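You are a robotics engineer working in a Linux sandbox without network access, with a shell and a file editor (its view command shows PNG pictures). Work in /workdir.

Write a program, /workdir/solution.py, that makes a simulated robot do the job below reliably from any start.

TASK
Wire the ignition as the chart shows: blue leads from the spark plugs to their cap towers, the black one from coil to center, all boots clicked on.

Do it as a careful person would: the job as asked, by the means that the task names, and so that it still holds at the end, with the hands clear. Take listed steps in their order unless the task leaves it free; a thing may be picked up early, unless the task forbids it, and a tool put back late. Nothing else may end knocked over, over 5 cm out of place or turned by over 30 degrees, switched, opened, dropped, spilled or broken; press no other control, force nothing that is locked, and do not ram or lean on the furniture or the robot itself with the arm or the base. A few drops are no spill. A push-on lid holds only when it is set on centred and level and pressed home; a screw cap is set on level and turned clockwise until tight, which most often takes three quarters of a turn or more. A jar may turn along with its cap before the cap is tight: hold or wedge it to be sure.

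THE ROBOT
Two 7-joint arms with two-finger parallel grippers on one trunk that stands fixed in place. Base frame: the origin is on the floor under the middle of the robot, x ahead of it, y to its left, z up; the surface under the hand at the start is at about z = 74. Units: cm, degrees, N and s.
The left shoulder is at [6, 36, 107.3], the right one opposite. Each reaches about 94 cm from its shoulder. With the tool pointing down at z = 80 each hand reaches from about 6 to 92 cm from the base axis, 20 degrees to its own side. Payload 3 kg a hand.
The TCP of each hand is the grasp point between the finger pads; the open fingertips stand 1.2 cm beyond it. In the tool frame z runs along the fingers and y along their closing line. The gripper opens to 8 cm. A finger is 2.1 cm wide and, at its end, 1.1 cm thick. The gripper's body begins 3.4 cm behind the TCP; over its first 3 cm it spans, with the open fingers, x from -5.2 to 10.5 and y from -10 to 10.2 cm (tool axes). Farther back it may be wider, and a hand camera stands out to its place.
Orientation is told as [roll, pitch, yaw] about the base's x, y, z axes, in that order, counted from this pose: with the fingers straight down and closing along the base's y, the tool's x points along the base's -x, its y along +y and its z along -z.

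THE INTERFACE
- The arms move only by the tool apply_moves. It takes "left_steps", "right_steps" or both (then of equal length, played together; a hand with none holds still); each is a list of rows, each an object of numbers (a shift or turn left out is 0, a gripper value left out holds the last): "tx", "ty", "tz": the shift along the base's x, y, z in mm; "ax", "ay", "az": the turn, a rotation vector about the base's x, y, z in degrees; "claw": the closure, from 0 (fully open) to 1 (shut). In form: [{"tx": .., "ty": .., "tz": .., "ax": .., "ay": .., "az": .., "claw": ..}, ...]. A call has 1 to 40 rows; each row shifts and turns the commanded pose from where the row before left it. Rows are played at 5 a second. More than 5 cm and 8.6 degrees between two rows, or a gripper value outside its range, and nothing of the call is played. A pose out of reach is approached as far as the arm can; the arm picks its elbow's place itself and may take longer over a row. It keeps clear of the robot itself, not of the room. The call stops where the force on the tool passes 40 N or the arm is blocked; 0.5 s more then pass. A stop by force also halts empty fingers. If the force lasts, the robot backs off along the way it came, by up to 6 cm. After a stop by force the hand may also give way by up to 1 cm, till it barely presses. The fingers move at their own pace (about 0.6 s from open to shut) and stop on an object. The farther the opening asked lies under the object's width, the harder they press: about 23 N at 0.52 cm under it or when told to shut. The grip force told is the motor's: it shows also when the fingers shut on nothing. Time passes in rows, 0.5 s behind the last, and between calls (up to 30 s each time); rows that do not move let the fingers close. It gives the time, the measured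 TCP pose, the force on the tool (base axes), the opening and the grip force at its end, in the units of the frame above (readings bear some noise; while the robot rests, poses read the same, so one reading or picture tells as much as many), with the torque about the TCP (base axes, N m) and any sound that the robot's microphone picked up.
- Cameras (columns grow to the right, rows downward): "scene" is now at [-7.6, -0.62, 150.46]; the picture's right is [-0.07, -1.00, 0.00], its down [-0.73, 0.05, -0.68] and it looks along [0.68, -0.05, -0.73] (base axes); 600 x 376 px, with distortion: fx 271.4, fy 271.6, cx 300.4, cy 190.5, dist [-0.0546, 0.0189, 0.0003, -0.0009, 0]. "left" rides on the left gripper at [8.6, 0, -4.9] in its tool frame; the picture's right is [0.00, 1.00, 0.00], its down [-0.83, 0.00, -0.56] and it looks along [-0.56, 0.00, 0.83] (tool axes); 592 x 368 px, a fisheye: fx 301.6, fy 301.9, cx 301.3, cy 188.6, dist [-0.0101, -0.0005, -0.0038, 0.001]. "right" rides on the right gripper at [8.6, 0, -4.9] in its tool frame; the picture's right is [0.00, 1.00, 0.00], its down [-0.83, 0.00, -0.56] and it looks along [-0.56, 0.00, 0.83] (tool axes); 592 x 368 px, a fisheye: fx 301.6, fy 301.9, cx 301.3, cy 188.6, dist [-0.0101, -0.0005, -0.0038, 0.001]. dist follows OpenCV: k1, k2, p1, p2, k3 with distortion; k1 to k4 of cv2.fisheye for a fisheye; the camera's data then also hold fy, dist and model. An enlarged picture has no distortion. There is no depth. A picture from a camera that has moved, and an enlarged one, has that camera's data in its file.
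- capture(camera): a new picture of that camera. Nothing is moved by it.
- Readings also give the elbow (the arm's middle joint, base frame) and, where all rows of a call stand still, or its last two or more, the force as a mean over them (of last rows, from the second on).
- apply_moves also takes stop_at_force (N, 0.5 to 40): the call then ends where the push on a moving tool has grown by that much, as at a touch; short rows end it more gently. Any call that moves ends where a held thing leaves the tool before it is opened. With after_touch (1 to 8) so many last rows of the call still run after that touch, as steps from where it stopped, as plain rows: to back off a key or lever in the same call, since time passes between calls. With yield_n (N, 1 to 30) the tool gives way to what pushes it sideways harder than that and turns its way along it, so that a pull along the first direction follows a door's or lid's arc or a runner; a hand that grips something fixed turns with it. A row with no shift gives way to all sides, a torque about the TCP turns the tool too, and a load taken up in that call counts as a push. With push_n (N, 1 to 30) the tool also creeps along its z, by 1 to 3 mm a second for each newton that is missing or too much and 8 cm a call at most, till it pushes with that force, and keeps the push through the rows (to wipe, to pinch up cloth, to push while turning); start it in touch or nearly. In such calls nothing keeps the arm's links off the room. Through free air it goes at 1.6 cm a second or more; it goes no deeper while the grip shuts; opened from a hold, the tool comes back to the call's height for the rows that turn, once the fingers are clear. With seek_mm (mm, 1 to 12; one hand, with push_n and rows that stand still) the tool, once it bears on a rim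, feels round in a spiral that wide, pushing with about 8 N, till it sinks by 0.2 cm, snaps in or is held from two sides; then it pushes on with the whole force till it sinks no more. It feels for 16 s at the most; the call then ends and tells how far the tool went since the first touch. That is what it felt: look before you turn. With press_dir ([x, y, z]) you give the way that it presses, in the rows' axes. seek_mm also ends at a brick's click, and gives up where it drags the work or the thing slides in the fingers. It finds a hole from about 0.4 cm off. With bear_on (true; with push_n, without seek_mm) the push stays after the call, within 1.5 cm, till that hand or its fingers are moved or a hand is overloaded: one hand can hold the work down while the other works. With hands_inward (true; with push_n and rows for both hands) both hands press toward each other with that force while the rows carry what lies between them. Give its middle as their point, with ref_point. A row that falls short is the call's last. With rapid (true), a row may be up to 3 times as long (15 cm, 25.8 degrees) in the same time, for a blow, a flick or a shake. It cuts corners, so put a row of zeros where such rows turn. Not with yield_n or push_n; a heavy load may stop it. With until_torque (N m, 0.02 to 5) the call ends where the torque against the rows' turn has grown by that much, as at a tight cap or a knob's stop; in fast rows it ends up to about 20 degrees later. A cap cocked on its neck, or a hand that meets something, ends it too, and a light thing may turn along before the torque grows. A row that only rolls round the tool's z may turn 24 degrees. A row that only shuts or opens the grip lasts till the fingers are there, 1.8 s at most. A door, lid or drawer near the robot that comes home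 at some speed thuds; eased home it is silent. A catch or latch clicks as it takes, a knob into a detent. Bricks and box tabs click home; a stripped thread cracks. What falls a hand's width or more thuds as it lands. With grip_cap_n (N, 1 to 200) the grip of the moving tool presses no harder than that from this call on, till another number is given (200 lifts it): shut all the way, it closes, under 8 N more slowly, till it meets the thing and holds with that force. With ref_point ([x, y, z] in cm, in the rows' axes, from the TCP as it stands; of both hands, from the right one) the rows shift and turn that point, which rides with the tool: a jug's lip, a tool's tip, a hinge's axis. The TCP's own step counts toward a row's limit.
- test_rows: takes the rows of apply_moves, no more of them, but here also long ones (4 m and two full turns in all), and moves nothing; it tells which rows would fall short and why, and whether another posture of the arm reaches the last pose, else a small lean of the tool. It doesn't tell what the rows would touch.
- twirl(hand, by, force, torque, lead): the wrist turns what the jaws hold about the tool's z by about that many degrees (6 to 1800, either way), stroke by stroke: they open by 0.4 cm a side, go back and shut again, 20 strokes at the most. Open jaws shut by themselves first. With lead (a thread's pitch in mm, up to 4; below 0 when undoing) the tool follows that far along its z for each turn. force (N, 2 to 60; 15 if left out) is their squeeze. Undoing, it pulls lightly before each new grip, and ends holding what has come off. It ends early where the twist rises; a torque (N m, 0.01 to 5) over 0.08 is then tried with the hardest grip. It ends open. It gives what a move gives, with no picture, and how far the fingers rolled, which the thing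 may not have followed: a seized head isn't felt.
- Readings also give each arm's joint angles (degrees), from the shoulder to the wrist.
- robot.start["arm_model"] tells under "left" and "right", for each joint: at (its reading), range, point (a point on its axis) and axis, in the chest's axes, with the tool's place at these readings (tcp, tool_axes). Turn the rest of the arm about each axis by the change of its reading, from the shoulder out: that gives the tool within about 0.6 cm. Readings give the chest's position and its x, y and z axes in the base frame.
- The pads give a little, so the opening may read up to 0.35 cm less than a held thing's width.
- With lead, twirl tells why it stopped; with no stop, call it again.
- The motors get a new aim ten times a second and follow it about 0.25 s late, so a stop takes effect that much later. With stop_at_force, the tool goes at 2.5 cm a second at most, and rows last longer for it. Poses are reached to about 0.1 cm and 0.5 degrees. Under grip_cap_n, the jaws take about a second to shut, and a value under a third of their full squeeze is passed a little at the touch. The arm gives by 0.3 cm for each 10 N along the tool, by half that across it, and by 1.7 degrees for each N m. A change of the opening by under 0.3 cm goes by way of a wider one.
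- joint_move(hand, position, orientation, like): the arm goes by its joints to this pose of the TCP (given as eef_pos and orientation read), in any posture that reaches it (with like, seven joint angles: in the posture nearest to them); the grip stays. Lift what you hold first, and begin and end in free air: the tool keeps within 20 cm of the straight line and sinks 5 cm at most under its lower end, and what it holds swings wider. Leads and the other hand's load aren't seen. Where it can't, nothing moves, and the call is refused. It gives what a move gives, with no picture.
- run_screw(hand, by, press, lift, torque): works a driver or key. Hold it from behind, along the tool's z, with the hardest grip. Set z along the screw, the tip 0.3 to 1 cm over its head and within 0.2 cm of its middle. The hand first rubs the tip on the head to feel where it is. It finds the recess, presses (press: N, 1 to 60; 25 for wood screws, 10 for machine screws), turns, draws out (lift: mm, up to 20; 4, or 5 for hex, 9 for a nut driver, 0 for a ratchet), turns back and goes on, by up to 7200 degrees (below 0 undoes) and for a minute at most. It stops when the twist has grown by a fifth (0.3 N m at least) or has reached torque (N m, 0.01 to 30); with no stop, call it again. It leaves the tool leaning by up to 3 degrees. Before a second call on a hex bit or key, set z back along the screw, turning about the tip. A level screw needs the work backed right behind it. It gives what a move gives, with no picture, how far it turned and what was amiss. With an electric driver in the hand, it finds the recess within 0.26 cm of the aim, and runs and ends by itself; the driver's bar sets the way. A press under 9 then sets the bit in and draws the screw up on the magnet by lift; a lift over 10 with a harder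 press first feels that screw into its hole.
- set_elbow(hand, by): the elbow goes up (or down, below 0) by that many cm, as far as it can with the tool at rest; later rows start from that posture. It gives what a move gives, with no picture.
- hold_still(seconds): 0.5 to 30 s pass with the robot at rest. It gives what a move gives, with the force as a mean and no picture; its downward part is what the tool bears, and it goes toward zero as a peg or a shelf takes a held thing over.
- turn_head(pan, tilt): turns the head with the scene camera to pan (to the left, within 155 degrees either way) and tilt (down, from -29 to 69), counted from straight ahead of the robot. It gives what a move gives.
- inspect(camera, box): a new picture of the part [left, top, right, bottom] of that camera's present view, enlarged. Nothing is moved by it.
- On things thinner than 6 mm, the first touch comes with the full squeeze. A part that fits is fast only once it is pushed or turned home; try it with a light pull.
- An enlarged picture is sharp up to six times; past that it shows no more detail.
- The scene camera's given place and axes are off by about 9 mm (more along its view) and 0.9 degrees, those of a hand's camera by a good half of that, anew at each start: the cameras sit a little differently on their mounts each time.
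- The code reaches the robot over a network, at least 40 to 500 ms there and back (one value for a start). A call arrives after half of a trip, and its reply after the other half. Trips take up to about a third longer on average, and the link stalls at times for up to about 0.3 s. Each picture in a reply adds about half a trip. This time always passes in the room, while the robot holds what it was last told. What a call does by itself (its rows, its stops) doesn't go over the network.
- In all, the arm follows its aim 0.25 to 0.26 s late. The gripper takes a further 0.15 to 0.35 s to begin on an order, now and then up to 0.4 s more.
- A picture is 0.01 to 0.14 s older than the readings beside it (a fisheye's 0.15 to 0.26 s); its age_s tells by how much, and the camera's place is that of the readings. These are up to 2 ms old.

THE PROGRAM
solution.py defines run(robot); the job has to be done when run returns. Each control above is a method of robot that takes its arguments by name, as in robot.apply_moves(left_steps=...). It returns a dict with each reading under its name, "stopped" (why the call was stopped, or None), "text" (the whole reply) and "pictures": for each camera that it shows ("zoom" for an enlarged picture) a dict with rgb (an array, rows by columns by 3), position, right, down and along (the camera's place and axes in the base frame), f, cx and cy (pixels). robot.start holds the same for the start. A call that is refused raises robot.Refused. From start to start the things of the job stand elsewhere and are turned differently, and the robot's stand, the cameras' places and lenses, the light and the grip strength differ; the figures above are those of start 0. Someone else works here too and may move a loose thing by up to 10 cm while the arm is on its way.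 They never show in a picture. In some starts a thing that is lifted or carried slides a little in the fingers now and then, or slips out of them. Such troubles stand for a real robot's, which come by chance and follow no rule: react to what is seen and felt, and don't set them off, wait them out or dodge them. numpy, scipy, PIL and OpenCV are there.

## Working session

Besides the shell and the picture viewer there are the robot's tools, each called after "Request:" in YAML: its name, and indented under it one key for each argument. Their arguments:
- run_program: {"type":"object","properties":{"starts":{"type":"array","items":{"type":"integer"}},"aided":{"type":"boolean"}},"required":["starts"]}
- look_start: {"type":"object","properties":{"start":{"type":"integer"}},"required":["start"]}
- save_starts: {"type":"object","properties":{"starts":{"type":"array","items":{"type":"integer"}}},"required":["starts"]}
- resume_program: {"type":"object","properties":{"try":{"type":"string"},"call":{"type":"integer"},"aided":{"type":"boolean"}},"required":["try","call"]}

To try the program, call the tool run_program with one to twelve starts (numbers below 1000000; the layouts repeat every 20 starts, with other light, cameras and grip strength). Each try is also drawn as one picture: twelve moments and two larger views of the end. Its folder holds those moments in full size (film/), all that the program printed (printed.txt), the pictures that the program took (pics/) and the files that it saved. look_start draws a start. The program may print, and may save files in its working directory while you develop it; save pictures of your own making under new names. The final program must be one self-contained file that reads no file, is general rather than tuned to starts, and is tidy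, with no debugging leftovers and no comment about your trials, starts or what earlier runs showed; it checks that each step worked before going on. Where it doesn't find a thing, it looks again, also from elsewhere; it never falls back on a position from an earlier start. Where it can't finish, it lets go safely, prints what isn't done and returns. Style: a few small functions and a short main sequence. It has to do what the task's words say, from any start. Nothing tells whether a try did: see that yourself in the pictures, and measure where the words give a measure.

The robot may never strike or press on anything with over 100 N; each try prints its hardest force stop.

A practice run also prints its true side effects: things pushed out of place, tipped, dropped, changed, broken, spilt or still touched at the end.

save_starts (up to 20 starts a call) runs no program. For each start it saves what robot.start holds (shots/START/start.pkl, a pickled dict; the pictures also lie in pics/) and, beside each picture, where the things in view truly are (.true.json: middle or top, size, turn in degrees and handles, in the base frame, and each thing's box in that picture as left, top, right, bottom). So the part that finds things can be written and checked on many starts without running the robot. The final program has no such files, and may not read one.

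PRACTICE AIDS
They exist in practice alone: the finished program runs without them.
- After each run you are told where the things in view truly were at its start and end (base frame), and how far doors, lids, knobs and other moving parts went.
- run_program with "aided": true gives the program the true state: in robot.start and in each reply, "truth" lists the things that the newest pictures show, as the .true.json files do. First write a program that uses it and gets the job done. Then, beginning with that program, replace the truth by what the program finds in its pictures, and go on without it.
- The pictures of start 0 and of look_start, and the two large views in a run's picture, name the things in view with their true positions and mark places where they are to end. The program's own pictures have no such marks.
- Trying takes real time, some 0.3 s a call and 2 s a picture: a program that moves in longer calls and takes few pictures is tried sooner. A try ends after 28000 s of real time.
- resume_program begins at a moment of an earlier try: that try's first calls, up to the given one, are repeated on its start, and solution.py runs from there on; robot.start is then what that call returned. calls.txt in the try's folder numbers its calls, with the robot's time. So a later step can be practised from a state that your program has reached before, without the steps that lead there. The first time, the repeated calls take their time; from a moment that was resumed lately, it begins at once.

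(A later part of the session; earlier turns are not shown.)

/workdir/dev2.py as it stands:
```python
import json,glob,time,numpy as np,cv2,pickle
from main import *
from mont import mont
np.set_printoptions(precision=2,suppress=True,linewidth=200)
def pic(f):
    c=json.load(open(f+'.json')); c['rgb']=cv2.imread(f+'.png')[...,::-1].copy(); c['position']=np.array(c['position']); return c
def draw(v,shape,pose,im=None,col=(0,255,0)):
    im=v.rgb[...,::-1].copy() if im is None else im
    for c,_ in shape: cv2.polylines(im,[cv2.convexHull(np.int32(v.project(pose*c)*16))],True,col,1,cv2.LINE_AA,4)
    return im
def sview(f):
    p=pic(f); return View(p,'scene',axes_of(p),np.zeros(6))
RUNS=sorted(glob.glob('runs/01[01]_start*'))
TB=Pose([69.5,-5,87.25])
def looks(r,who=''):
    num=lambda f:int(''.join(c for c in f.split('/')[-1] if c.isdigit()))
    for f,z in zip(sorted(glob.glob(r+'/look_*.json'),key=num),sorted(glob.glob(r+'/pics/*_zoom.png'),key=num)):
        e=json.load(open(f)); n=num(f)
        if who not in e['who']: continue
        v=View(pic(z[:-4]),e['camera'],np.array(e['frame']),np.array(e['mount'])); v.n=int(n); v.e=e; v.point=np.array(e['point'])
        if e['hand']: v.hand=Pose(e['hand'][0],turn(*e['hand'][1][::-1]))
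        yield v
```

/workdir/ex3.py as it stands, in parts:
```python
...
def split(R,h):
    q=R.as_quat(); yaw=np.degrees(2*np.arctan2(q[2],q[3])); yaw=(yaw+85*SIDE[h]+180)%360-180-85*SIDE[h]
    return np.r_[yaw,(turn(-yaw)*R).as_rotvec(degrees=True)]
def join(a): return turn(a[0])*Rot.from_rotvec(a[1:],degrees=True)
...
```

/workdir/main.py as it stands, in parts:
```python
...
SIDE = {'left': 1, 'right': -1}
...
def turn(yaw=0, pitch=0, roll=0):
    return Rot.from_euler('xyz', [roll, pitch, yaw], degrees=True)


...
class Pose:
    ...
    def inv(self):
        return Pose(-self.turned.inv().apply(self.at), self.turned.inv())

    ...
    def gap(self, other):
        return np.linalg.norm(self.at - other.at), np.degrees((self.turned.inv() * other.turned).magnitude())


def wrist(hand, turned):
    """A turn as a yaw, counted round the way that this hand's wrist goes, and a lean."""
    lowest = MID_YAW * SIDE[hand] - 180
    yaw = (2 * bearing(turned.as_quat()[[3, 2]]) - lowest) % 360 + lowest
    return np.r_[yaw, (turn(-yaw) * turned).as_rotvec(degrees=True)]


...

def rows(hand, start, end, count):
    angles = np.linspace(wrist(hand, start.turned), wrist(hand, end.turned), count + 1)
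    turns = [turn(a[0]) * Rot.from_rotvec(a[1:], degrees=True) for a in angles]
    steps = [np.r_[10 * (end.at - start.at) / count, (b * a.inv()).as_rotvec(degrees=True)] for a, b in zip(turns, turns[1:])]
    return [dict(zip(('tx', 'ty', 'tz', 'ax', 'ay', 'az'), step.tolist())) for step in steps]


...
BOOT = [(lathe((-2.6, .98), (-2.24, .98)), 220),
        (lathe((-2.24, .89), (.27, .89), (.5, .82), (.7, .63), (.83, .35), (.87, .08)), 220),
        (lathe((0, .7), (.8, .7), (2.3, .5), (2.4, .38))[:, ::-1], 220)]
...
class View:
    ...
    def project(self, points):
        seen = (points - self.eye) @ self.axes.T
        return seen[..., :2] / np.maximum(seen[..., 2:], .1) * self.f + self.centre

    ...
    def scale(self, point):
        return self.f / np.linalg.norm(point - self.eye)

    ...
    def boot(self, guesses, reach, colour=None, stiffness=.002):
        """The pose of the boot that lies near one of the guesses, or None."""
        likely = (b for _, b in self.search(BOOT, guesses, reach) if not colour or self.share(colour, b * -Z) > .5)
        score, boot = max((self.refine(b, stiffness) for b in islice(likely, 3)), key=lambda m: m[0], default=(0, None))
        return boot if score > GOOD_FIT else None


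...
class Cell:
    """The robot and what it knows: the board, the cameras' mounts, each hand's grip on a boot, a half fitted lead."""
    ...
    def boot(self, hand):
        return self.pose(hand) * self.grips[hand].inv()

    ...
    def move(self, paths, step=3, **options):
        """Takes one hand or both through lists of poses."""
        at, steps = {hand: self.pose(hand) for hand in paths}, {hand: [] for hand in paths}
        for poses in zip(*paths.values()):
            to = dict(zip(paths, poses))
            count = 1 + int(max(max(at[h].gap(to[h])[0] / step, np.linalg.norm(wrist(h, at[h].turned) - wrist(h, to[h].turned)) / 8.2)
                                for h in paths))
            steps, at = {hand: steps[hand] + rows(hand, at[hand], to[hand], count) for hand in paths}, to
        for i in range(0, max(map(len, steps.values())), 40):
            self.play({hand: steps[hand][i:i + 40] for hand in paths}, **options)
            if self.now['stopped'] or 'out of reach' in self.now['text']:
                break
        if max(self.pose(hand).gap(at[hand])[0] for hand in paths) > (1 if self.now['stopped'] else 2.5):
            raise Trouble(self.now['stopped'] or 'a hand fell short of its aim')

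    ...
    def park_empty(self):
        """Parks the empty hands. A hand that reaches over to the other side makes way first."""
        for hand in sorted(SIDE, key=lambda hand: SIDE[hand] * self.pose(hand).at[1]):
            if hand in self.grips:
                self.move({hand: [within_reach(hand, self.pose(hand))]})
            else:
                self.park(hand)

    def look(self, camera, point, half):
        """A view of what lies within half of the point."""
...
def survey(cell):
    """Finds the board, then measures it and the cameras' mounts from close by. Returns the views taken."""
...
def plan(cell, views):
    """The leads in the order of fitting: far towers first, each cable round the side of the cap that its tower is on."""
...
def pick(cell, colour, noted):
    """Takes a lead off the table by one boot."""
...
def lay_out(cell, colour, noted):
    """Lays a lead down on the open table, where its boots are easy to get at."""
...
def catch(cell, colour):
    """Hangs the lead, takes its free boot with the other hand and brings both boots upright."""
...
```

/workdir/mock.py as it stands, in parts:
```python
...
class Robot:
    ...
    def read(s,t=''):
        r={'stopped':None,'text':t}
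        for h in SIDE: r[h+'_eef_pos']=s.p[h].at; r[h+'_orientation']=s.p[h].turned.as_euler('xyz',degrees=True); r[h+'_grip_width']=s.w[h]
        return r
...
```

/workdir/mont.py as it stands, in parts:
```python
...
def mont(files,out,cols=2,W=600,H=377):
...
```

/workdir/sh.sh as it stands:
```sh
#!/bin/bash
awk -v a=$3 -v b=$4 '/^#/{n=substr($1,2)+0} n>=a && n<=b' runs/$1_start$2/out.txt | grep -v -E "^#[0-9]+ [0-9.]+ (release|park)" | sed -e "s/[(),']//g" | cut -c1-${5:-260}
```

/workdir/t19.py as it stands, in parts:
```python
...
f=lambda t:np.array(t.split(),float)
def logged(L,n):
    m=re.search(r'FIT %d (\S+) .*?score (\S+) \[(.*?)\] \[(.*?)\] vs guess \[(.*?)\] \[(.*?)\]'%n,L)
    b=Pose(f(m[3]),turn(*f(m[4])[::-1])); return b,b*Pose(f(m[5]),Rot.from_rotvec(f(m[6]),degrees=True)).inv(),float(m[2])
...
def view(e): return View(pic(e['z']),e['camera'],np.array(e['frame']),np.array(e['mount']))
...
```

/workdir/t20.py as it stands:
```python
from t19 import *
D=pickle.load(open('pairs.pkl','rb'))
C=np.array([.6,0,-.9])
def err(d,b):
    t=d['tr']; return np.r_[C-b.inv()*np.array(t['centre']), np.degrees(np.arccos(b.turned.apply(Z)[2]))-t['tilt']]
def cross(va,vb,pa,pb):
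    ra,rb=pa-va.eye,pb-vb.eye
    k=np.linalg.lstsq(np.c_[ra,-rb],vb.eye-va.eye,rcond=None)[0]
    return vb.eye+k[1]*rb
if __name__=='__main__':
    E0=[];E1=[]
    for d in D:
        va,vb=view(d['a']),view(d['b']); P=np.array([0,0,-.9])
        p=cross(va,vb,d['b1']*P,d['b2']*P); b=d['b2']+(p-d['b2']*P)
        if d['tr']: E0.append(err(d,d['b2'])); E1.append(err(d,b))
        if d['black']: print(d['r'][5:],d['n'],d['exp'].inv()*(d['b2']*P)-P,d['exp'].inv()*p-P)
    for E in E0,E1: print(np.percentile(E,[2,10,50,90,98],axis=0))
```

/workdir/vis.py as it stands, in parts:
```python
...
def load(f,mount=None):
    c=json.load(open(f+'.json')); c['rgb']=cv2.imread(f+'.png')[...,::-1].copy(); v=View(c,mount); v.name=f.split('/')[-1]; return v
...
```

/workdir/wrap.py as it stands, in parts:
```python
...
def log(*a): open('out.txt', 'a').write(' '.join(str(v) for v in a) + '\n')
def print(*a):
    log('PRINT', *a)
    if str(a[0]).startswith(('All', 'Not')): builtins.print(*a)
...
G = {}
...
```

View /workdir/m.jpg

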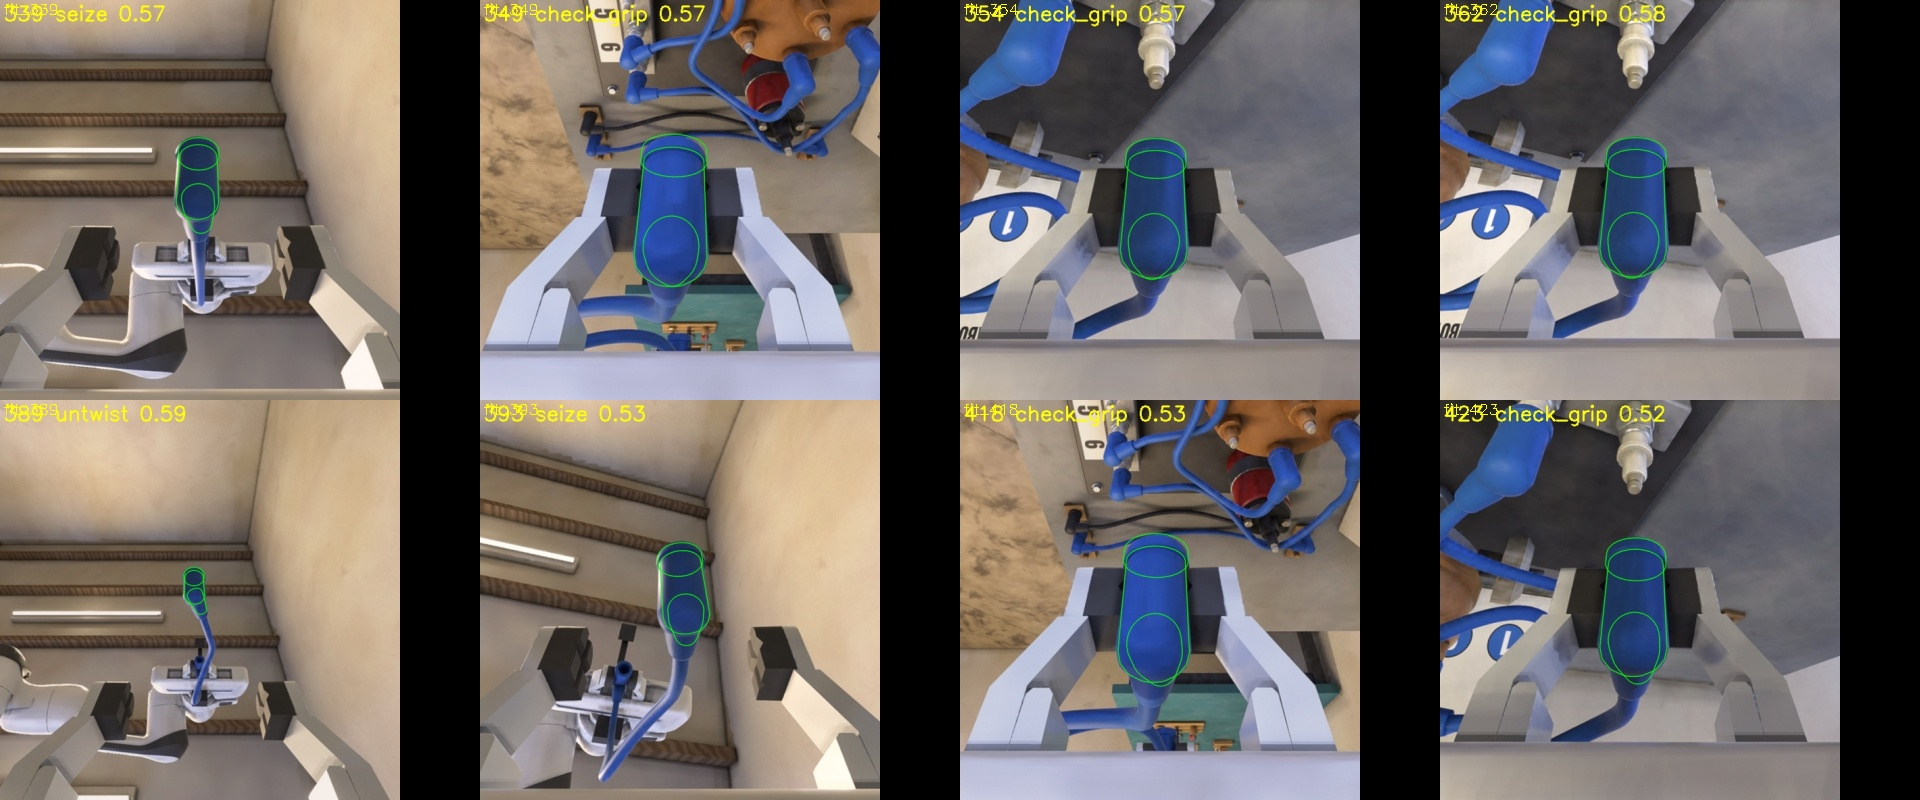

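```bash
cd /workdir && cp main.py main_v22.py && python3 - <<'E'
s=open('main.py').read()
s=s.replace('''def rows(hand, start, end, count):''','''def row_count(hand, start, end, step):
    yaw, *lean = wrist(hand, start.turned) - wrist(hand, end.turned)
    return 1 + int(max(start.gap(end)[0] / step, (abs(yaw) + np.linalg.norm(lean)) / 8.4))


def rows(hand, start, end, count):''')
s=s.replace('''            count = 1 + int(max(max(at[h].gap(to[h])[0] / step, np.linalg.norm(wrist(h, at[h].turned) - wrist(h, to[h].turned)) / 8.2)
                                for h in paths))
''','''            count = max(row_count(hand, at[hand], to[hand], step) for hand in paths)
''')
open('main.py','w').write(s)
E
cat > exp1.py <<'E'


untwist0 = untwist
def untwist(cell, hand, colour, expected):
    b = untwist0(cell, hand, colour, expected)
    side_look(cell, expected)
    return b
def side_look(cell, expected): cell.look('scene', expected.at, 12)
def run0(robot):
    cell = Cell(robot); cell.park_empty(); leads = plan(cell, survey(cell))
    for lead in leads[-1], leads[0]:
        log('LEAD', lead.name)
        try:
            pick(cell, lead.colour, [])
            for i in range(2):
                try: catch(cell, lead.colour)
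                except Trouble as t: print(t)
                if len(cell.grips) == 2:
                    old = [h for h in SIDE if h != G.get('last')]
                cell.park_empty()
            if lead.colour == 'black': lay_out(cell, lead.colour, [])
        except Trouble as t: print(t); break
E
cat main.py wrap.py exp1.py > solution.py && python3 -c "import solution" && echo ok
```

```text
ok
```

Request:
run_program:
  starts: [22,23,24,25,27,29,13,16]
  aided: true

```text
start 22: the program ran to its end; ended at 87 s after 72 calls; force stops 0; side effects: none; picture: runs/023_start22/film.png
truly, at the start (base frame, cm): blue spark lead middle [64.0, 16.5, 75.6]; blue lead boot middle [80.4, 16.5, 76.3], turned -180.0 degrees; blue lead boot middle [47.6, 16.5, 76.3], turned 0.0 degrees; blue spark lead middle [64.0, 21.3, 75.6]; blue lead boot middle [80.4, 21.3, 76.3], turned -180.0 degrees; blue lead boot middle [47.6, 21.3, 76.3], turned 0.0 degrees; blue spark lead middle [64.0, 26.1, 75.6]; blue lead boot middle [80.4, 26.1, 76.3], turned -180.0 degrees; blue lead boot middle [47.6, 26.1, 76.3], turned 0.0 degrees; blue spark lead middle [64.0, 30.9, 75.6]; blue lead boot middle [80.4, 30.9, 76.3], turned -180.0 degrees; blue lead boot middle [47.6, 30.9, 76.3], turned 0.0 degrees; blue spark lead middle [64.0, -33.8, 75.6]; blue lead boot middle [80.4, -33.8, 76.3], turned -180.0 degrees; blue lead boot middle [47.6, -33.8, 76.3], turned 0.0 degrees; blue spark lead middle [64.0, -38.6, 75.6]
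truly, at the end (base frame, cm): blue spark lead middle [64.0, 16.5, 75.6]; blue lead boot middle [80.4, 16.5, 76.3], turned -180.0 degrees; blue lead boot middle [47.6, 16.5, 76.3], turned 0.0 degrees; blue spark lead middle [64.0, 21.3, 75.6]; blue lead boot middle [80.4, 21.3, 76.3], turned -180.0 degrees; blue lead boot middle [47.6, 21.3, 76.3], turned 0.0 degrees; blue spark lead middle [64.0, 26.1, 75.6]; blue lead boot middle [80.4, 26.1, 76.3], turned -180.0 degrees; blue lead boot middle [47.6, 26.1, 76.3], turned 0.0 degrees; blue spark lead middle [64.0, 30.9, 75.6]; blue lead boot middle [80.4, 30.9, 76.3], turned -180.0 degrees; blue lead boot middle [47.6, 30.9, 76.3], turned 0.0 degrees; blue spark lead middle [64.0, -33.8, 75.6]; blue lead boot middle [80.4, -33.8, 76.3], turned -180.0 degrees; blue lead boot middle [47.6, -33.8, 76.3], turned 0.0 degrees; blue spark lead middle [64.0, -38.6, 75.6]

start 23: the program ran to its end; ended at 102 s after 72 calls; force stops 0; side effects: none; picture: runs/023_start23/film.png
truly, at the start (base frame, cm): blue spark lead middle [64.0, 16.5, 75.6]; blue lead boot middle [80.4, 16.5, 76.3], turned 180.0 degrees; blue lead boot middle [47.6, 16.5, 76.3], turned 0.0 degrees; blue spark lead middle [64.0, 21.3, 75.6]; blue lead boot middle [80.4, 21.3, 76.3], turned 180.0 degrees; blue lead boot middle [47.6, 21.3, 76.3], turned 0.0 degrees; blue spark lead middle [64.0, 26.1, 75.6]; blue lead boot middle [80.4, 26.1, 76.3], turned 180.0 degrees; blue lead boot middle [47.6, 26.1, 76.3], turned 0.0 degrees; blue spark lead middle [64.0, 30.9, 75.6]; blue lead boot middle [80.4, 30.9, 76.3], turned 180.0 degrees; blue lead boot middle [47.6, 30.9, 76.3], turned 0.0 degrees; blue spark lead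 middle [64.0, -33.8, 75.6]; blue lead boot middle [80.4, -33.8, 76.3], turned 180.0 degrees; blue lead boot middle [47.6, -33.8, 76.3], turned 0.0 degrees; blue spark lead middle [64.0, -38.6, 75.6]
truly, at the end (base frame, cm): blue spark lead middle [64.0, 16.5, 75.6]; blue lead boot middle [80.4, 16.5, 76.3], turned 180.0 degrees; blue lead boot middle [47.6, 16.5, 76.3], turned 0.0 degrees; blue spark lead middle [64.0, 21.3, 75.6]; blue lead boot middle [80.4, 21.3, 76.3], turned 180.0 degrees; blue lead boot middle [47.6, 21.3, 76.3], turned 0.0 degrees; blue spark lead middle [64.0, 26.1, 75.6]; blue lead boot middle [80.4, 26.1, 76.3], turned 180.0 degrees; blue lead boot middle [47.6, 26.1, 76.3], turned 0.0 degrees; blue spark lead middle [64.0, 30.9, 75.6]; blue lead boot middle [80.4, 30.9, 76.3], turned 180.0 degrees; blue lead boot middle [47.6, 30.9, 76.3], turned 0.0 degrees; blue spark lead middle [64.0, -33.8, 75.6]; blue lead boot middle [80.4, -33.8, 76.3], turned 180.0 degrees; blue lead boot middle [47.6, -33.8, 76.3], turned 0.0 degrees; blue spark lead middle [64.0, -38.6, 75.6]

start 24: the program ran to its end; ended at 89 s after 72 calls; force stops 0; side effects: none; picture: runs/023_start24/film.png
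truly, at the start (base frame, cm): blue spark lead middle [64.0, 16.5, 75.6]; blue lead boot middle [80.4, 16.5, 76.3], turned 180.0 degrees; blue lead boot middle [47.6, 16.5, 76.3], turned 0.0 degrees; blue spark lead middle [64.0, 21.3, 75.6]; blue lead boot middle [80.4, 21.3, 76.3], turned 180.0 degrees; blue lead boot middle [47.6, 21.3, 76.3], turned 0.0 degrees; blue spark lead middle [64.0, 26.1, 75.6]; blue lead boot middle [80.4, 26.1, 76.3], turned 180.0 degrees; blue lead boot middle [47.6, 26.1, 76.3], turned 0.0 degrees; blue spark lead middle [64.0, 30.9, 75.6]; blue lead boot middle [80.4, 30.9, 76.3], turned 180.0 degrees; blue lead boot middle [47.6, 30.9, 76.3], turned 0.0 degrees; blue spark lead middle [64.0, -33.8, 75.6]; blue lead boot middle [80.4, -33.8, 76.3], turned 180.0 degrees; blue lead boot middle [47.6, -33.8, 76.3], turned 0.0 degrees; blue spark lead middle [64.0, -38.6, 75.6]
truly, at the end (base frame, cm): blue spark lead middle [64.0, 16.5, 75.6]; blue lead boot middle [80.4, 16.5, 76.3], turned 180.0 degrees; blue lead boot middle [47.6, 16.5, 76.3], turned 0.0 degrees; blue spark lead middle [64.0, 21.3, 75.6]; blue lead boot middle [80.4, 21.3, 76.3], turned 180.0 degrees; blue lead boot middle [47.6, 21.3, 76.3], turned 0.0 degrees; blue spark lead middle [64.0, 26.1, 75.6]; blue lead boot middle [80.4, 26.1, 76.3], turned 180.0 degrees; blue lead boot middle [47.6, 26.1, 76.3], turned 0.0 degrees; blue spark lead middle [64.0, 30.9, 75.6]; blue lead boot middle [80.4, 30.9, 76.3], turned 180.0 degrees; blue lead boot middle [47.6, 30.9, 76.3], turned 0.0 degrees; blue spark lead middle [64.0, -33.8, 75.6]; blue lead boot middle [80.4, -33.8, 76.3], turned 180.0 degrees; blue lead boot middle [47.6, -33.8, 76.3], turned 0.0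 degrees; blue spark lead middle [64.0, -38.6, 75.6]

start 25: the program ran to its end; ended at 361 s after 225 calls; force stops 0; side effects: spark lead a is still touched; spark lead b is still touched; picture: runs/023_start25/film.png
truly, at the start (base frame, cm): blue spark lead middle [64.0, 16.5, 75.6]; blue lead boot middle [80.4, 16.5, 76.3], turned -180.0 degrees; blue lead boot middle [47.6, 16.5, 76.3], turned 0.0 degrees; blue spark lead middle [64.0, 21.3, 75.6]; blue lead boot middle [80.4, 21.3, 76.3], turned -180.0 degrees; blue lead boot middle [47.6, 21.3, 76.3], turned 0.0 degrees; blue spark lead middle [64.0, 26.1, 75.6]; blue lead boot middle [80.4, 26.1, 76.3], turned -180.0 degrees; blue lead boot middle [47.6, 26.1, 76.3], turned 0.0 degrees; blue spark lead middle [64.0, 30.9, 75.6]; blue lead boot middle [80.4, 30.9, 76.3], turned -180.0 degrees; blue lead boot middle [47.6, 30.9, 76.3], turned 0.0 degrees; blue spark lead middle [64.0, -33.8, 75.6]; blue lead boot middle [80.4, -33.8, 76.3], turned -180.0 degrees; blue lead boot middle [47.6, -33.8, 76.3], turned 0.0 degrees; blue spark lead middle [64.0, -38.6, 75.6]
truly, at the end (base frame, cm): blue spark lead middle [64.0, 16.5, 75.6]; blue lead boot middle [80.4, 16.5, 76.3], turned -180.0 degrees; blue lead boot middle [47.6, 16.5, 76.3], turned 0.0 degrees; blue spark lead middle [64.0, 21.3, 75.6]; blue lead boot middle [80.4, 21.3, 76.3], turned -180.0 degrees; blue lead boot middle [47.6, 21.3, 76.3], turned 0.0 degrees; blue spark lead middle [64.0, 26.1, 75.6]; blue lead boot middle [80.4, 26.1, 76.3], turned -180.0 degrees; blue lead boot middle [47.6, 26.1, 76.3], turned 0.0 degrees; blue spark lead middle [57.1, 5.3, 102.9]; blue lead boot middle [60.1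, -7.5, 102.1], turned 91.0 degrees; blue lead boot middle [59.9, 17.9, 101.9], turned -90.0 degrees; blue spark lead middle [64.0, -33.8, 75.6]; blue lead boot middle [80.4, -33.8, 76.3], turned -180.0 degrees; blue lead boot middle [47.6, -33.8, 76.3], turned 0.0 degrees; blue spark lead middle [64.0, -38.6, 75.6]

start 27: the program ran to its end; ended at 413 s after 228 calls; force stops 0; side effects: spark lead a is still touched; spark lead b is still touched; picture: runs/023_start27/film.png
truly, at the start (base frame, cm): blue spark lead middle [64.0, 16.5, 75.6]; blue lead boot middle [80.4, 16.5, 76.3], turned -180.0 degrees; blue lead boot middle [47.6, 16.5, 76.3], turned 0.0 degrees; blue spark lead middle [64.0, 21.3, 75.6]; blue lead boot middle [80.4, 21.3, 76.3], turned -180.0 degrees; blue lead boot middle [47.6, 21.3, 76.3], turned 0.0 degrees; blue spark lead middle [64.0, 26.1, 75.6]; blue lead boot middle [80.4, 26.1, 76.3], turned -180.0 degrees; blue lead boot middle [47.6, 26.1, 76.3], turned 0.0 degrees; blue spark lead middle [64.0, 30.9, 75.6]; blue lead boot middle [80.4, 30.9, 76.3], turned -180.0 degrees; blue lead boot middle [47.6, 30.9, 76.3], turned 0.0 degrees; blue spark lead middle [64.0, -33.8, 75.6]; blue lead boot middle [80.4, -33.8, 76.3], turned -180.0 degrees; blue lead boot middle [47.6, -33.8, 76.3], turned 0.0 degrees; blue spark lead middle [64.0, -38.6, 75.6]
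truly, at the end (base frame, cm): blue spark lead middle [64.0, 16.5, 75.6]; blue lead boot middle [80.4, 16.5, 76.3], turned -180.0 degrees; blue lead boot middle [47.6, 16.5, 76.3], turned 0.0 degrees; blue spark lead middle [64.0, 21.3, 75.6]; blue lead boot middle [80.4, 21.3, 76.3], turned -180.0 degrees; blue lead boot middle [47.6, 21.3, 76.3], turned 0.0 degrees; blue spark lead middle [64.0, 26.1, 75.6]; blue lead boot middle [80.4, 26.1, 76.3], turned -180.0 degrees; blue lead boot middle [47.6, 26.1, 76.3], turned 0.0 degrees; blue spark lead middle [63.1, 5.1, 101.4]; blue lead boot middle [60.1, -7.4, 101.7], turned 90.0 degrees; blue lead boot middle [60.1, 17.5, 101.9], turned -90.0 degrees; blue spark lead middle [64.0, -33.8, 75.6]; blue lead boot middle [80.4, -33.8, 76.3], turned -180.0 degrees; blue lead boot middle [47.6, -33.8, 76.3], turned 0.0 degrees; blue spark lead middle [64.0, -38.6, 75.6]

start 29: the program ran to its end; ended at 366 s after 228 calls; force stops 0; side effects: spark lead a is still touched; spark lead b is still touched; picture: runs/023_start29/film.png
truly, at the start (base frame, cm): blue spark lead middle [64.0, 16.5, 75.6]; blue lead boot middle [80.4, 16.5, 76.3], turned 180.0 degrees; blue lead boot middle [47.6, 16.5, 76.3], turned 0.0 degrees; blue spark lead middle [64.0, 21.3, 75.6]; blue lead boot middle [80.4, 21.3, 76.3], turned 180.0 degrees; blue lead boot middle [47.6, 21.3, 76.3], turned 0.0 degrees; blue spark lead middle [64.0, 26.1, 75.6]; blue lead boot middle [80.4, 26.1, 76.3], turned 180.0 degrees; blue lead boot middle [47.6, 26.1, 76.3], turned 0.0 degrees; blue spark lead middle [64.0, 30.9, 75.6]; blue lead boot middle [80.4, 30.9, 76.3], turned 180.0 degrees; blue lead boot middle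 [47.6, 30.9, 76.3], turned 0.0 degrees; blue spark lead middle [64.0, -33.8, 75.6]; blue lead boot middle [80.4, -33.8, 76.3], turned 180.0 degrees; blue lead boot middle [47.6, -33.8, 76.3], turned 0.0 degrees; blue spark lead middle [64.0, -38.6, 75.6]
truly, at the end (base frame, cm): blue spark lead middle [64.0, 16.5, 75.6]; blue lead boot middle [80.4, 16.5, 76.3], turned 180.0 degrees; blue lead boot middle [47.6, 16.5, 76.3], turned 0.0 degrees; blue spark lead middle [64.0, 21.3, 75.6]; blue lead boot middle [80.4, 21.3, 76.3], turned 180.0 degrees; blue lead boot middle [47.6, 21.3, 76.3], turned 0.0 degrees; blue spark lead middle [64.0, 26.1, 75.6]; blue lead boot middle [80.4, 26.1, 76.3], turned 180.0 degrees; blue lead boot middle [47.6, 26.1, 76.3], turned 0.0 degrees; blue spark lead middle [62.9, -15.0, 102.2]; blue lead boot middle [59.9, -27.7, 101.9], turned 91.0 degrees; blue lead boot middle [60.0, -2.4, 101.8], turned -91.0 degrees; blue spark lead middle [64.0, -33.8, 75.6]; blue lead boot middle [80.4, -33.8, 76.3], turned 180.0 degrees; blue lead boot middle [47.6, -33.8, 76.3], turned 0.0 degrees; blue spark lead middle [64.0, -38.6, 75.6]

start 13: the program ran to its end; ended at 110 s after 72 calls; force stops 0; side effects: none; picture: runs/023_start13/film.png
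truly, at the start (base frame, cm): blue spark lead middle [64.0, 16.5, 75.6]; blue lead boot middle [80.4, 16.5, 76.3], turned 180.0 degrees; blue lead boot middle [47.6, 16.5, 76.3], turned 0.0 degrees; blue spark lead middle [64.0, 21.3, 75.6]; blue lead boot middle [80.4, 21.3, 76.3], turned 180.0 degrees; blue lead boot middle [47.6, 21.3, 76.3], turned 0.0 degrees; blue spark lead middle [64.0, 26.1, 75.6]; blue lead boot middle [80.4, 26.1, 76.3], turned 180.0 degrees; blue lead boot middle [47.6, 26.1, 76.3], turned 0.0 degrees; blue spark lead middle [64.0, 30.9, 75.6]; blue lead boot middle [80.4, 30.9, 76.3], turned 180.0 degrees; blue lead boot middle [47.6, 30.9, 76.3], turned 0.0 degrees; blue spark lead middle [64.0, -33.8, 75.6]; blue lead boot middle [80.4, -33.8, 76.3], turned 180.0 degrees; blue lead boot middle [47.6, -33.8, 76.3], turned 0.0 degrees; blue spark lead middle [64.0, -38.6, 75.6]
truly, at the end (base frame, cm): blue spark lead middle [64.0, 16.5, 75.6]; blue lead boot middle [80.4, 16.5, 76.3], turned 180.0 degrees; blue lead boot middle [47.6, 16.5, 76.3], turned 0.0 degrees; blue spark lead middle [64.0, 21.3, 75.6]; blue lead boot middle [80.4, 21.3, 76.3], turned 180.0 degrees; blue lead boot middle [47.6, 21.3, 76.3], turned 0.0 degrees; blue spark lead middle [64.0, 26.1, 75.6]; blue lead boot middle [80.4, 26.1, 76.3], turned 180.0 degrees; blue lead boot middle [47.6, 26.1, 76.3], turned 0.0 degrees; blue spark lead middle [64.0, 30.9, 75.6]; blue lead boot middle [80.4, 30.9, 76.3], turned 180.0 degrees; blue lead boot middle [47.6, 30.9, 76.3], turned 0.0 degrees; blue spark lead middle [64.0, -33.8, 75.6]; blue lead boot middle [80.4, -33.8, 76.3], turned 180.0 degrees; blue lead boot middle [47.6, -33.8, 76.3], turned 0.0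 degrees; blue spark lead middle [64.0, -38.6, 75.6]

start 16: the program ran to its end; ended at 442 s after 228 calls; force stops 0; side effects: spark lead a is still touched; spark lead b is still touched; picture: runs/023_start16/film.png
truly, at the start (base frame, cm): blue spark lead middle [64.0, 16.5, 75.6]; blue lead boot middle [80.4, 16.5, 76.3], turned 180.0 degrees; blue lead boot middle [47.6, 16.5, 76.3], turned 0.0 degrees; blue spark lead middle [64.0, 21.3, 75.6]; blue lead boot middle [80.4, 21.3, 76.3], turned 180.0 degrees; blue lead boot middle [47.6, 21.3, 76.3], turned 0.0 degrees; blue spark lead middle [64.0, 26.1, 75.6]; blue lead boot middle [80.4, 26.1, 76.3], turned 180.0 degrees; blue lead boot middle [47.6, 26.1, 76.3], turned 0.0 degrees; blue spark lead middle [64.0, 30.9, 75.6]; blue lead boot middle [80.4, 30.9, 76.3], turned 180.0 degrees; blue lead boot middle [47.6, 30.9, 76.3], turned 0.0 degrees; blue spark lead middle [64.0, -33.8, 75.6]; blue lead boot middle [80.4, -33.8, 76.3], turned 180.0 degrees; blue lead boot middle [47.6, -33.8, 76.3], turned 0.0 degrees; blue spark lead middle [64.0, -38.6, 75.6]
truly, at the end (base frame, cm): blue spark lead middle [64.0, 16.5, 75.6]; blue lead boot middle [80.4, 16.5, 76.3], turned 180.0 degrees; blue lead boot middle [47.6, 16.5, 76.3], turned 0.0 degrees; blue spark lead middle [64.0, 21.3, 75.6]; blue lead boot middle [80.4, 21.3, 76.3], turned 180.0 degrees; blue lead boot middle [47.6, 21.3, 76.3], turned 0.0 degrees; blue spark lead middle [64.0, 26.1, 75.6]; blue lead boot middle [80.4, 26.1, 76.3], turned 180.0 degrees; blue lead boot middle [47.6, 26.1, 76.3], turned 0.0 degrees; blue spark lead middle [57.0, -14.6, 103.4]; blue lead boot middle [59.8, -27.4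, 101.8], turned 90.0 degrees; blue lead boot middle [60.0, -2.1, 102.1], turned -92.0 degrees; blue spark lead middle [64.0, -33.8, 75.6]; blue lead boot middle [80.4, -33.8, 76.3], turned 180.0 degrees; blue lead boot middle [47.6, -33.8, 76.3], turned 0.0 degrees; blue spark lead middle [64.0, -38.6, 75.6]
```

```bash
cd /workdir && ./sh.sh 023 22 55 80 220; grep -h PRINT runs/023_start*/out.txt; ls runs/023_start25/pics | head -30
```

```text
   BOARD [ 0.09 -0.03 -0.12] 0.01 misfit 0.12 [ 0.2  -0.51  0.96  0.4  -0.23  0.15] [ 0.05 -0.61 -0.03 -0.02 -0.23 -0.03] [-0.1  -0.14 -0.19 -0.19 -0.24 -0.16]
   BOARD [ 0.07 -0.15 -0.05] -0.74 misfit 0.22 [ 0.63 -0.76  2.34  0.42 -0.37  0.76] [ 0.05 -0.51 -0.11  0.12 -0.42  0.69] [-0.2  -0.1  -0.25 -0.2  -0.24  0.73]
   BOARD [ 0.06 -0.05 -0.05] -0.14 misfit 0.33 [-0.16 -1.12  1.72  0.11  0.14 -0.53] [ 0.1  -0.44 -0.1   0.3  -0.44  0.16] [-0.1  -0.01 -0.31 -0.09 -0.35 -0.01]
   BOARD [ 0.06 -0.05 -0.05] -0.11 misfit 0.62 [-0.19 -1.29  1.68  0.01  0.14 -0.55] [ 0.12 -0.42 -0.1   0.31 -0.46  0.11] [-0.08  0.01 -0.32 -0.08 -0.35 -0.04]
LEAD coil lead
#69 85.5 pick r [79.0 -36.19 88.92] [0 0 0] [0 0 1] 2.72 0
   FIT 72 pick right score 0.21 [ 80.14 -36.07  76.06] [ 98.   9. 129.] ERR [-0.95 -0.71 -2.45] true yaw -180.0 tilt 0 8.8s
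PRINT what lies there is no black boot
PRINT what lies there is no black boot
PRINT what lies there is no black boot
PRINT what lies there is no black boot
PRINT what lies there is no black boot
PRINT the left hand needs a better grip
000_left.json
000_left.png
000_right.json
000_right.png
000_scene.json
000_scene.png
009_scene.json
009_scene.png
010_zoom.json
010_zoom.png
012_scene.json
012_scene.png
013_zoom.json
013_zoom.png
018_left.json
018_left.png
019_zoom.json
019_zoom.png
024_left.json
024_left.png
025_zoom.json
025_zoom.png
029_left.json
029_left.png
030_zoom.json
030_zoom.png
036_left.json
036_left.png
037_zoom.json
037_zoom.png
```

```bash
cd /workdir && cat > t21.py <<'E'
from t19 import *
def triples(r):
    L=open(r+'/out.txt').read()
    num=lambda f:int(''.join(c for c in f.split('/')[-1] if c.isdigit()))
    es=[]
    for j,z in zip(sorted(glob.glob(r+'/look_*.json'),key=num),sorted(glob.glob(r+'/pics/*_zoom.png'),key=num)):
        e=json.load(open(j)); e['n']=num(j); e['z']=z[:-4]; es.append(e)
    for i,e in enumerate(es):
        if e['who'].startswith('side_look'):
            a,b=es[i-1],es[i+1]; b1,exp,s1=logged(L,a['n']); b2,g,s2=logged(L,b['n'])
            black=re.findall(r'LEAD (\w+)',L.split('FIT %d '%a['n'])[0])[-1]=='coil'
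            tr=[t for t in e['truth']+b['truth'] if 'boot' in t['name'] and np.linalg.norm(t['centre']-b2.at)<5]
            yield dict(r=r,n=e['n'],black=black,a=a,s=e,b=b,b1=b1,b2=b2,exp=exp,tr=tr[0] if tr else None)
T=[d for r in sorted(glob.glob('runs/02[34]_start*')) for d in triples(r)]
if __name__=='__main__':
    fs=[]
    for i,d in enumerate(T):
        v=view(d['s']); im=draw(v,BOOT,d['b2']); u,w=np.int32(v.project(d['exp'].at)); 
        cv2.imwrite('/tmp/s%d_%s_%d.jpg'%(i,d['r'][-2:],d['n']),im); fs.append('/tmp/s%d_%s_%d.jpg'%(i,d['r'][-2:],d['n'])); print(im.shape,v.scale(d['exp'].at),d['black'],d['tr'] is not None)
    mont(fs,'m.jpg',4,470,400)
E
python3 t21.py
```

```text
(377, 600, 3) 15.290420934302036 True False
(377, 600, 3) 15.291441541010062 True False
(377, 600, 3) 15.294858156825931 False True
(377, 600, 3) 15.281948635891593 False True
(377, 600, 3) 15.48326789594129 True False
(377, 600, 3) 15.48758436174112 True False
(377, 600, 3) 15.51871908124306 False True
(377, 600, 3) 15.51556531179208 False True
(377, 600, 3) 15.277001076369261 True False
(377, 600, 3) 15.277247223054697 True False
(377, 600, 3) 15.448569043421086 False True
(377, 600, 3) 15.44850034762848 False True
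(377, 600, 3) 15.353881611868779 True False
(377, 600, 3) 15.357959317758425 True False
(377, 600, 3) 15.354527381436263 False True
(377, 600, 3) 15.359889947683106 False True
```

View /workdir/m.jpg

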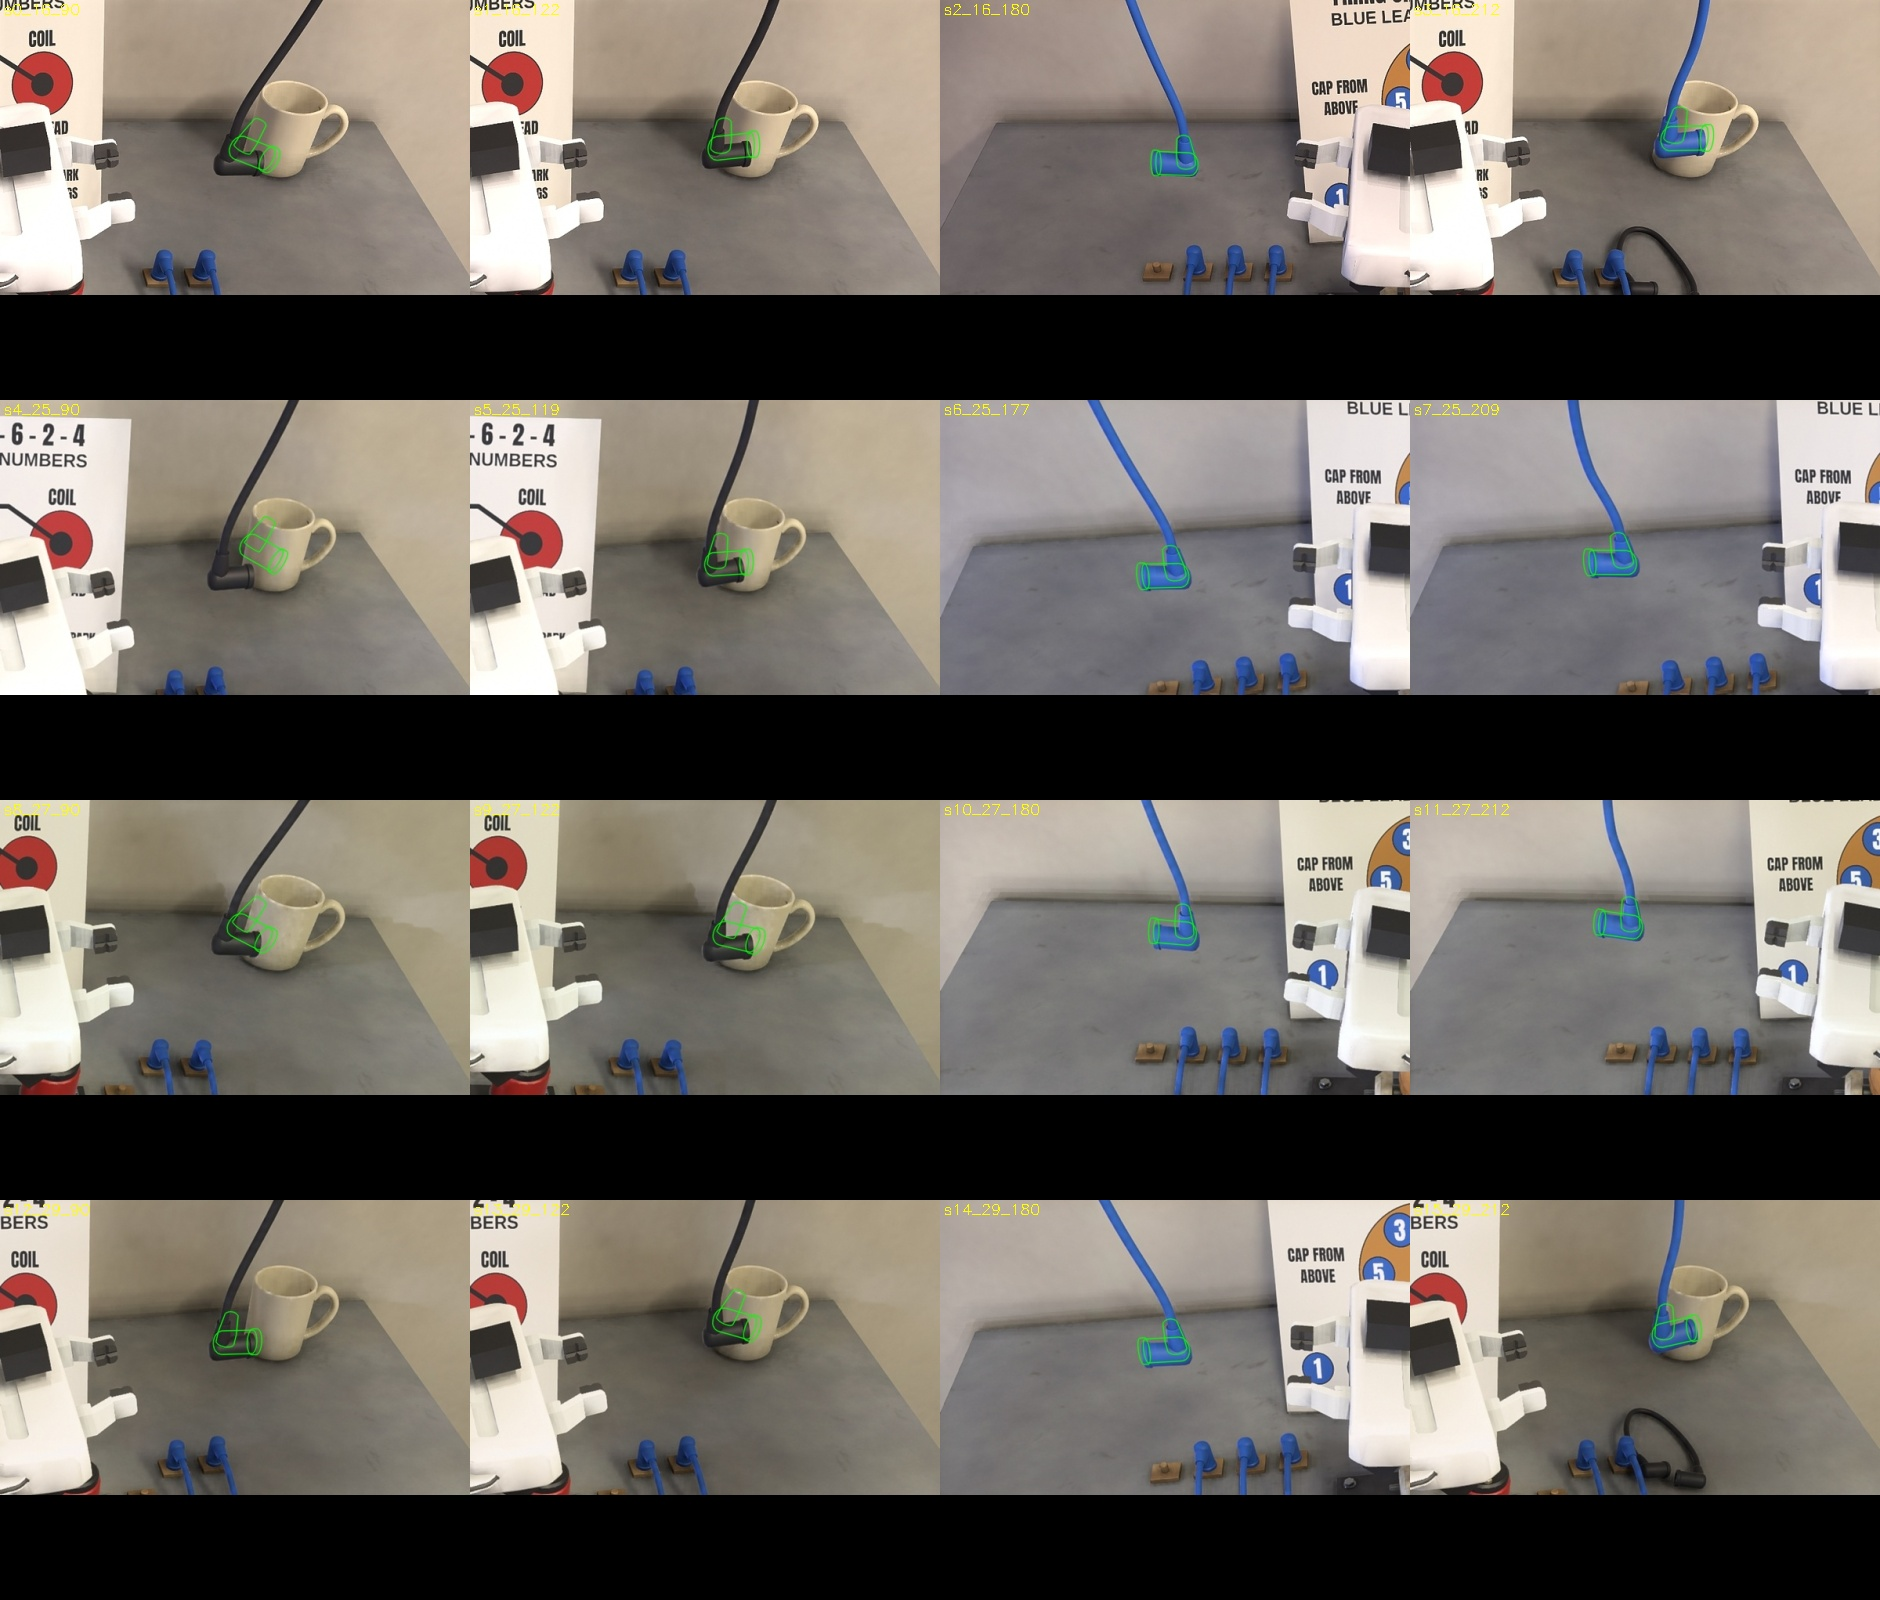

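```bash
cd /workdir && cat > t22.py <<'E'
from t21 import *
from t20 import err
class Pair(View):
    def __init__(self, front, side):
        vars(self).update(vars(front), side=side)
    def match(self, shape, pose, reach):
        aside, pose = self.side.match(shape, super().match(shape, pose, reach)[1], 5)
        score, pose = super().match(shape, pose, 1)
        return (score + aside) / 2, pose
fs=[]
for i,d in enumerate(T):
    a,s=view(d['a']),view(d['s']); p=Pair(a,s); e=d['exp']; t=time.time()
    guesses = [e * Pose(nearer * Z, turn(roll=roll)) for nearer in (-5, 0, 4) for roll in range(-120, 121, 20)]
    b=p.boot(guesses,9,'black' if d['black'] else 'blue')
    if b is None: print(i,None); continue
    r=e.inv()*b
    print(d['r'][-2:],d['n'],'%.2f %.2f'%(a.match(BOOT,b,.1)[0],s.match(BOOT,b,.1)[0]),r.at,r.turned.as_rotvec(degrees=True).round(),*((err(d,b),err(d,d['b2'])) if d['tr'] else ()),'%.1fs'%(time.time()-t))
    ims=[]
    for v in a,s:
        im=draw(v,BOOT,b); u,w=v.project(b*(-.5*Z)); k=int(3.2*v.scale(b.at)); ims.append(cv2.resize(cv2.getRectSubPix(im,(2*k,2*k),(u,w)),(235,235),interpolation=cv2.INTER_CUBIC))
    fs.append('/tmp/s%d.jpg'%i); cv2.imwrite(fs[-1],np.hstack(ims))
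mont(fs,'m.jpg',4,470,235)
E
python3 t22.py
```

```text
16 90 0.50 0.44 [-0.32  0.11  0.65] [-0.  4.  1.] 19.9s
16 122 0.49 0.48 [-0.26  0.73 -0.83] [-2. -4. -2.] 17.6s
16 180 0.56 0.57 [-0.45  0.21 -0.14] [-2.  0. -0.] [ 0.02 -0.01 -0.06  0.09] [ 0.05 -0.05 -0.17 -1.06] 21.1s
16 212 0.55 0.55 [ 1.03  0.18 -1.42] [-2. -5. -0.] [-0.03 -0.02  0.09 -0.96] [ 0.44  0.05 -0.39 -6.35] 18.4s
25 90 0.51 0.41 [ 0.15 -0.03  0.85] [0. 3. 0.] 15.9s
25 119 0.46 0.50 [ 0.15  0.09 -0.79] [ 1. -4. -1.] 16.9s
25 177 0.49 0.58 [-0.38  0.23  0.09] [-1. -0.  0.] [-0.12 -0.08  0.    0.08] [ 0.04 -0.11 -0.18 -1.1 ] 17.8s
25 209 0.47 0.57 [ 0.36 -0.37 -1.42] [-1. -1.  2.] [-0.07 -0.05 -0.05  0.35] [ 0.14 -0.08 -0.26 -0.09] 8.2s
27 90 0.49 0.47 [0.18 0.26 0.81] [-2.  3. -1.] 16.3s
27 122 0.45 0.50 [ 0.   -0.42 -0.71] [ 0. -3.  2.] 15.5s
27 180 0.51 0.53 [-0.29  0.06  0.3 ] [-1.  1. -0.] [ 0.04  0.05  0.02 -0.4 ] [ 0.52 -0.01 -0.24 -0.02] 18.1s
27 212 0.51 0.52 [ 0.67  0.39 -1.53] [-5. -1. -2.] [ 0.06 -0.01  0.07 -0.57] [ 0.25 -0.02 -0.11 -0.13] 19.7s
29 90 0.48 0.40 [-0.24 -0.2   0.72] [ 0.  2. -0.] 18.6s
29 122 0.47 0.50 [ 0.14  0.57 -1.4 ] [-4. -4. -4.] 18.4s
29 180 0.51 0.57 [-0.6  -0.39  0.1 ] [ 1.  1. -0.] [-0.05 -0.06  0.07 -0.68] [ 0.22 -0.05 -0.13 -1.6 ] 18.3s
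29 212 0.54 0.57 [ 0.57 -0.79 -1.51] [ 5. -5. -0.] [ 0.02 -0.02  0.08 -0.08] [ 0.35  0.04 -0.21 -3.13] 18.8s
```

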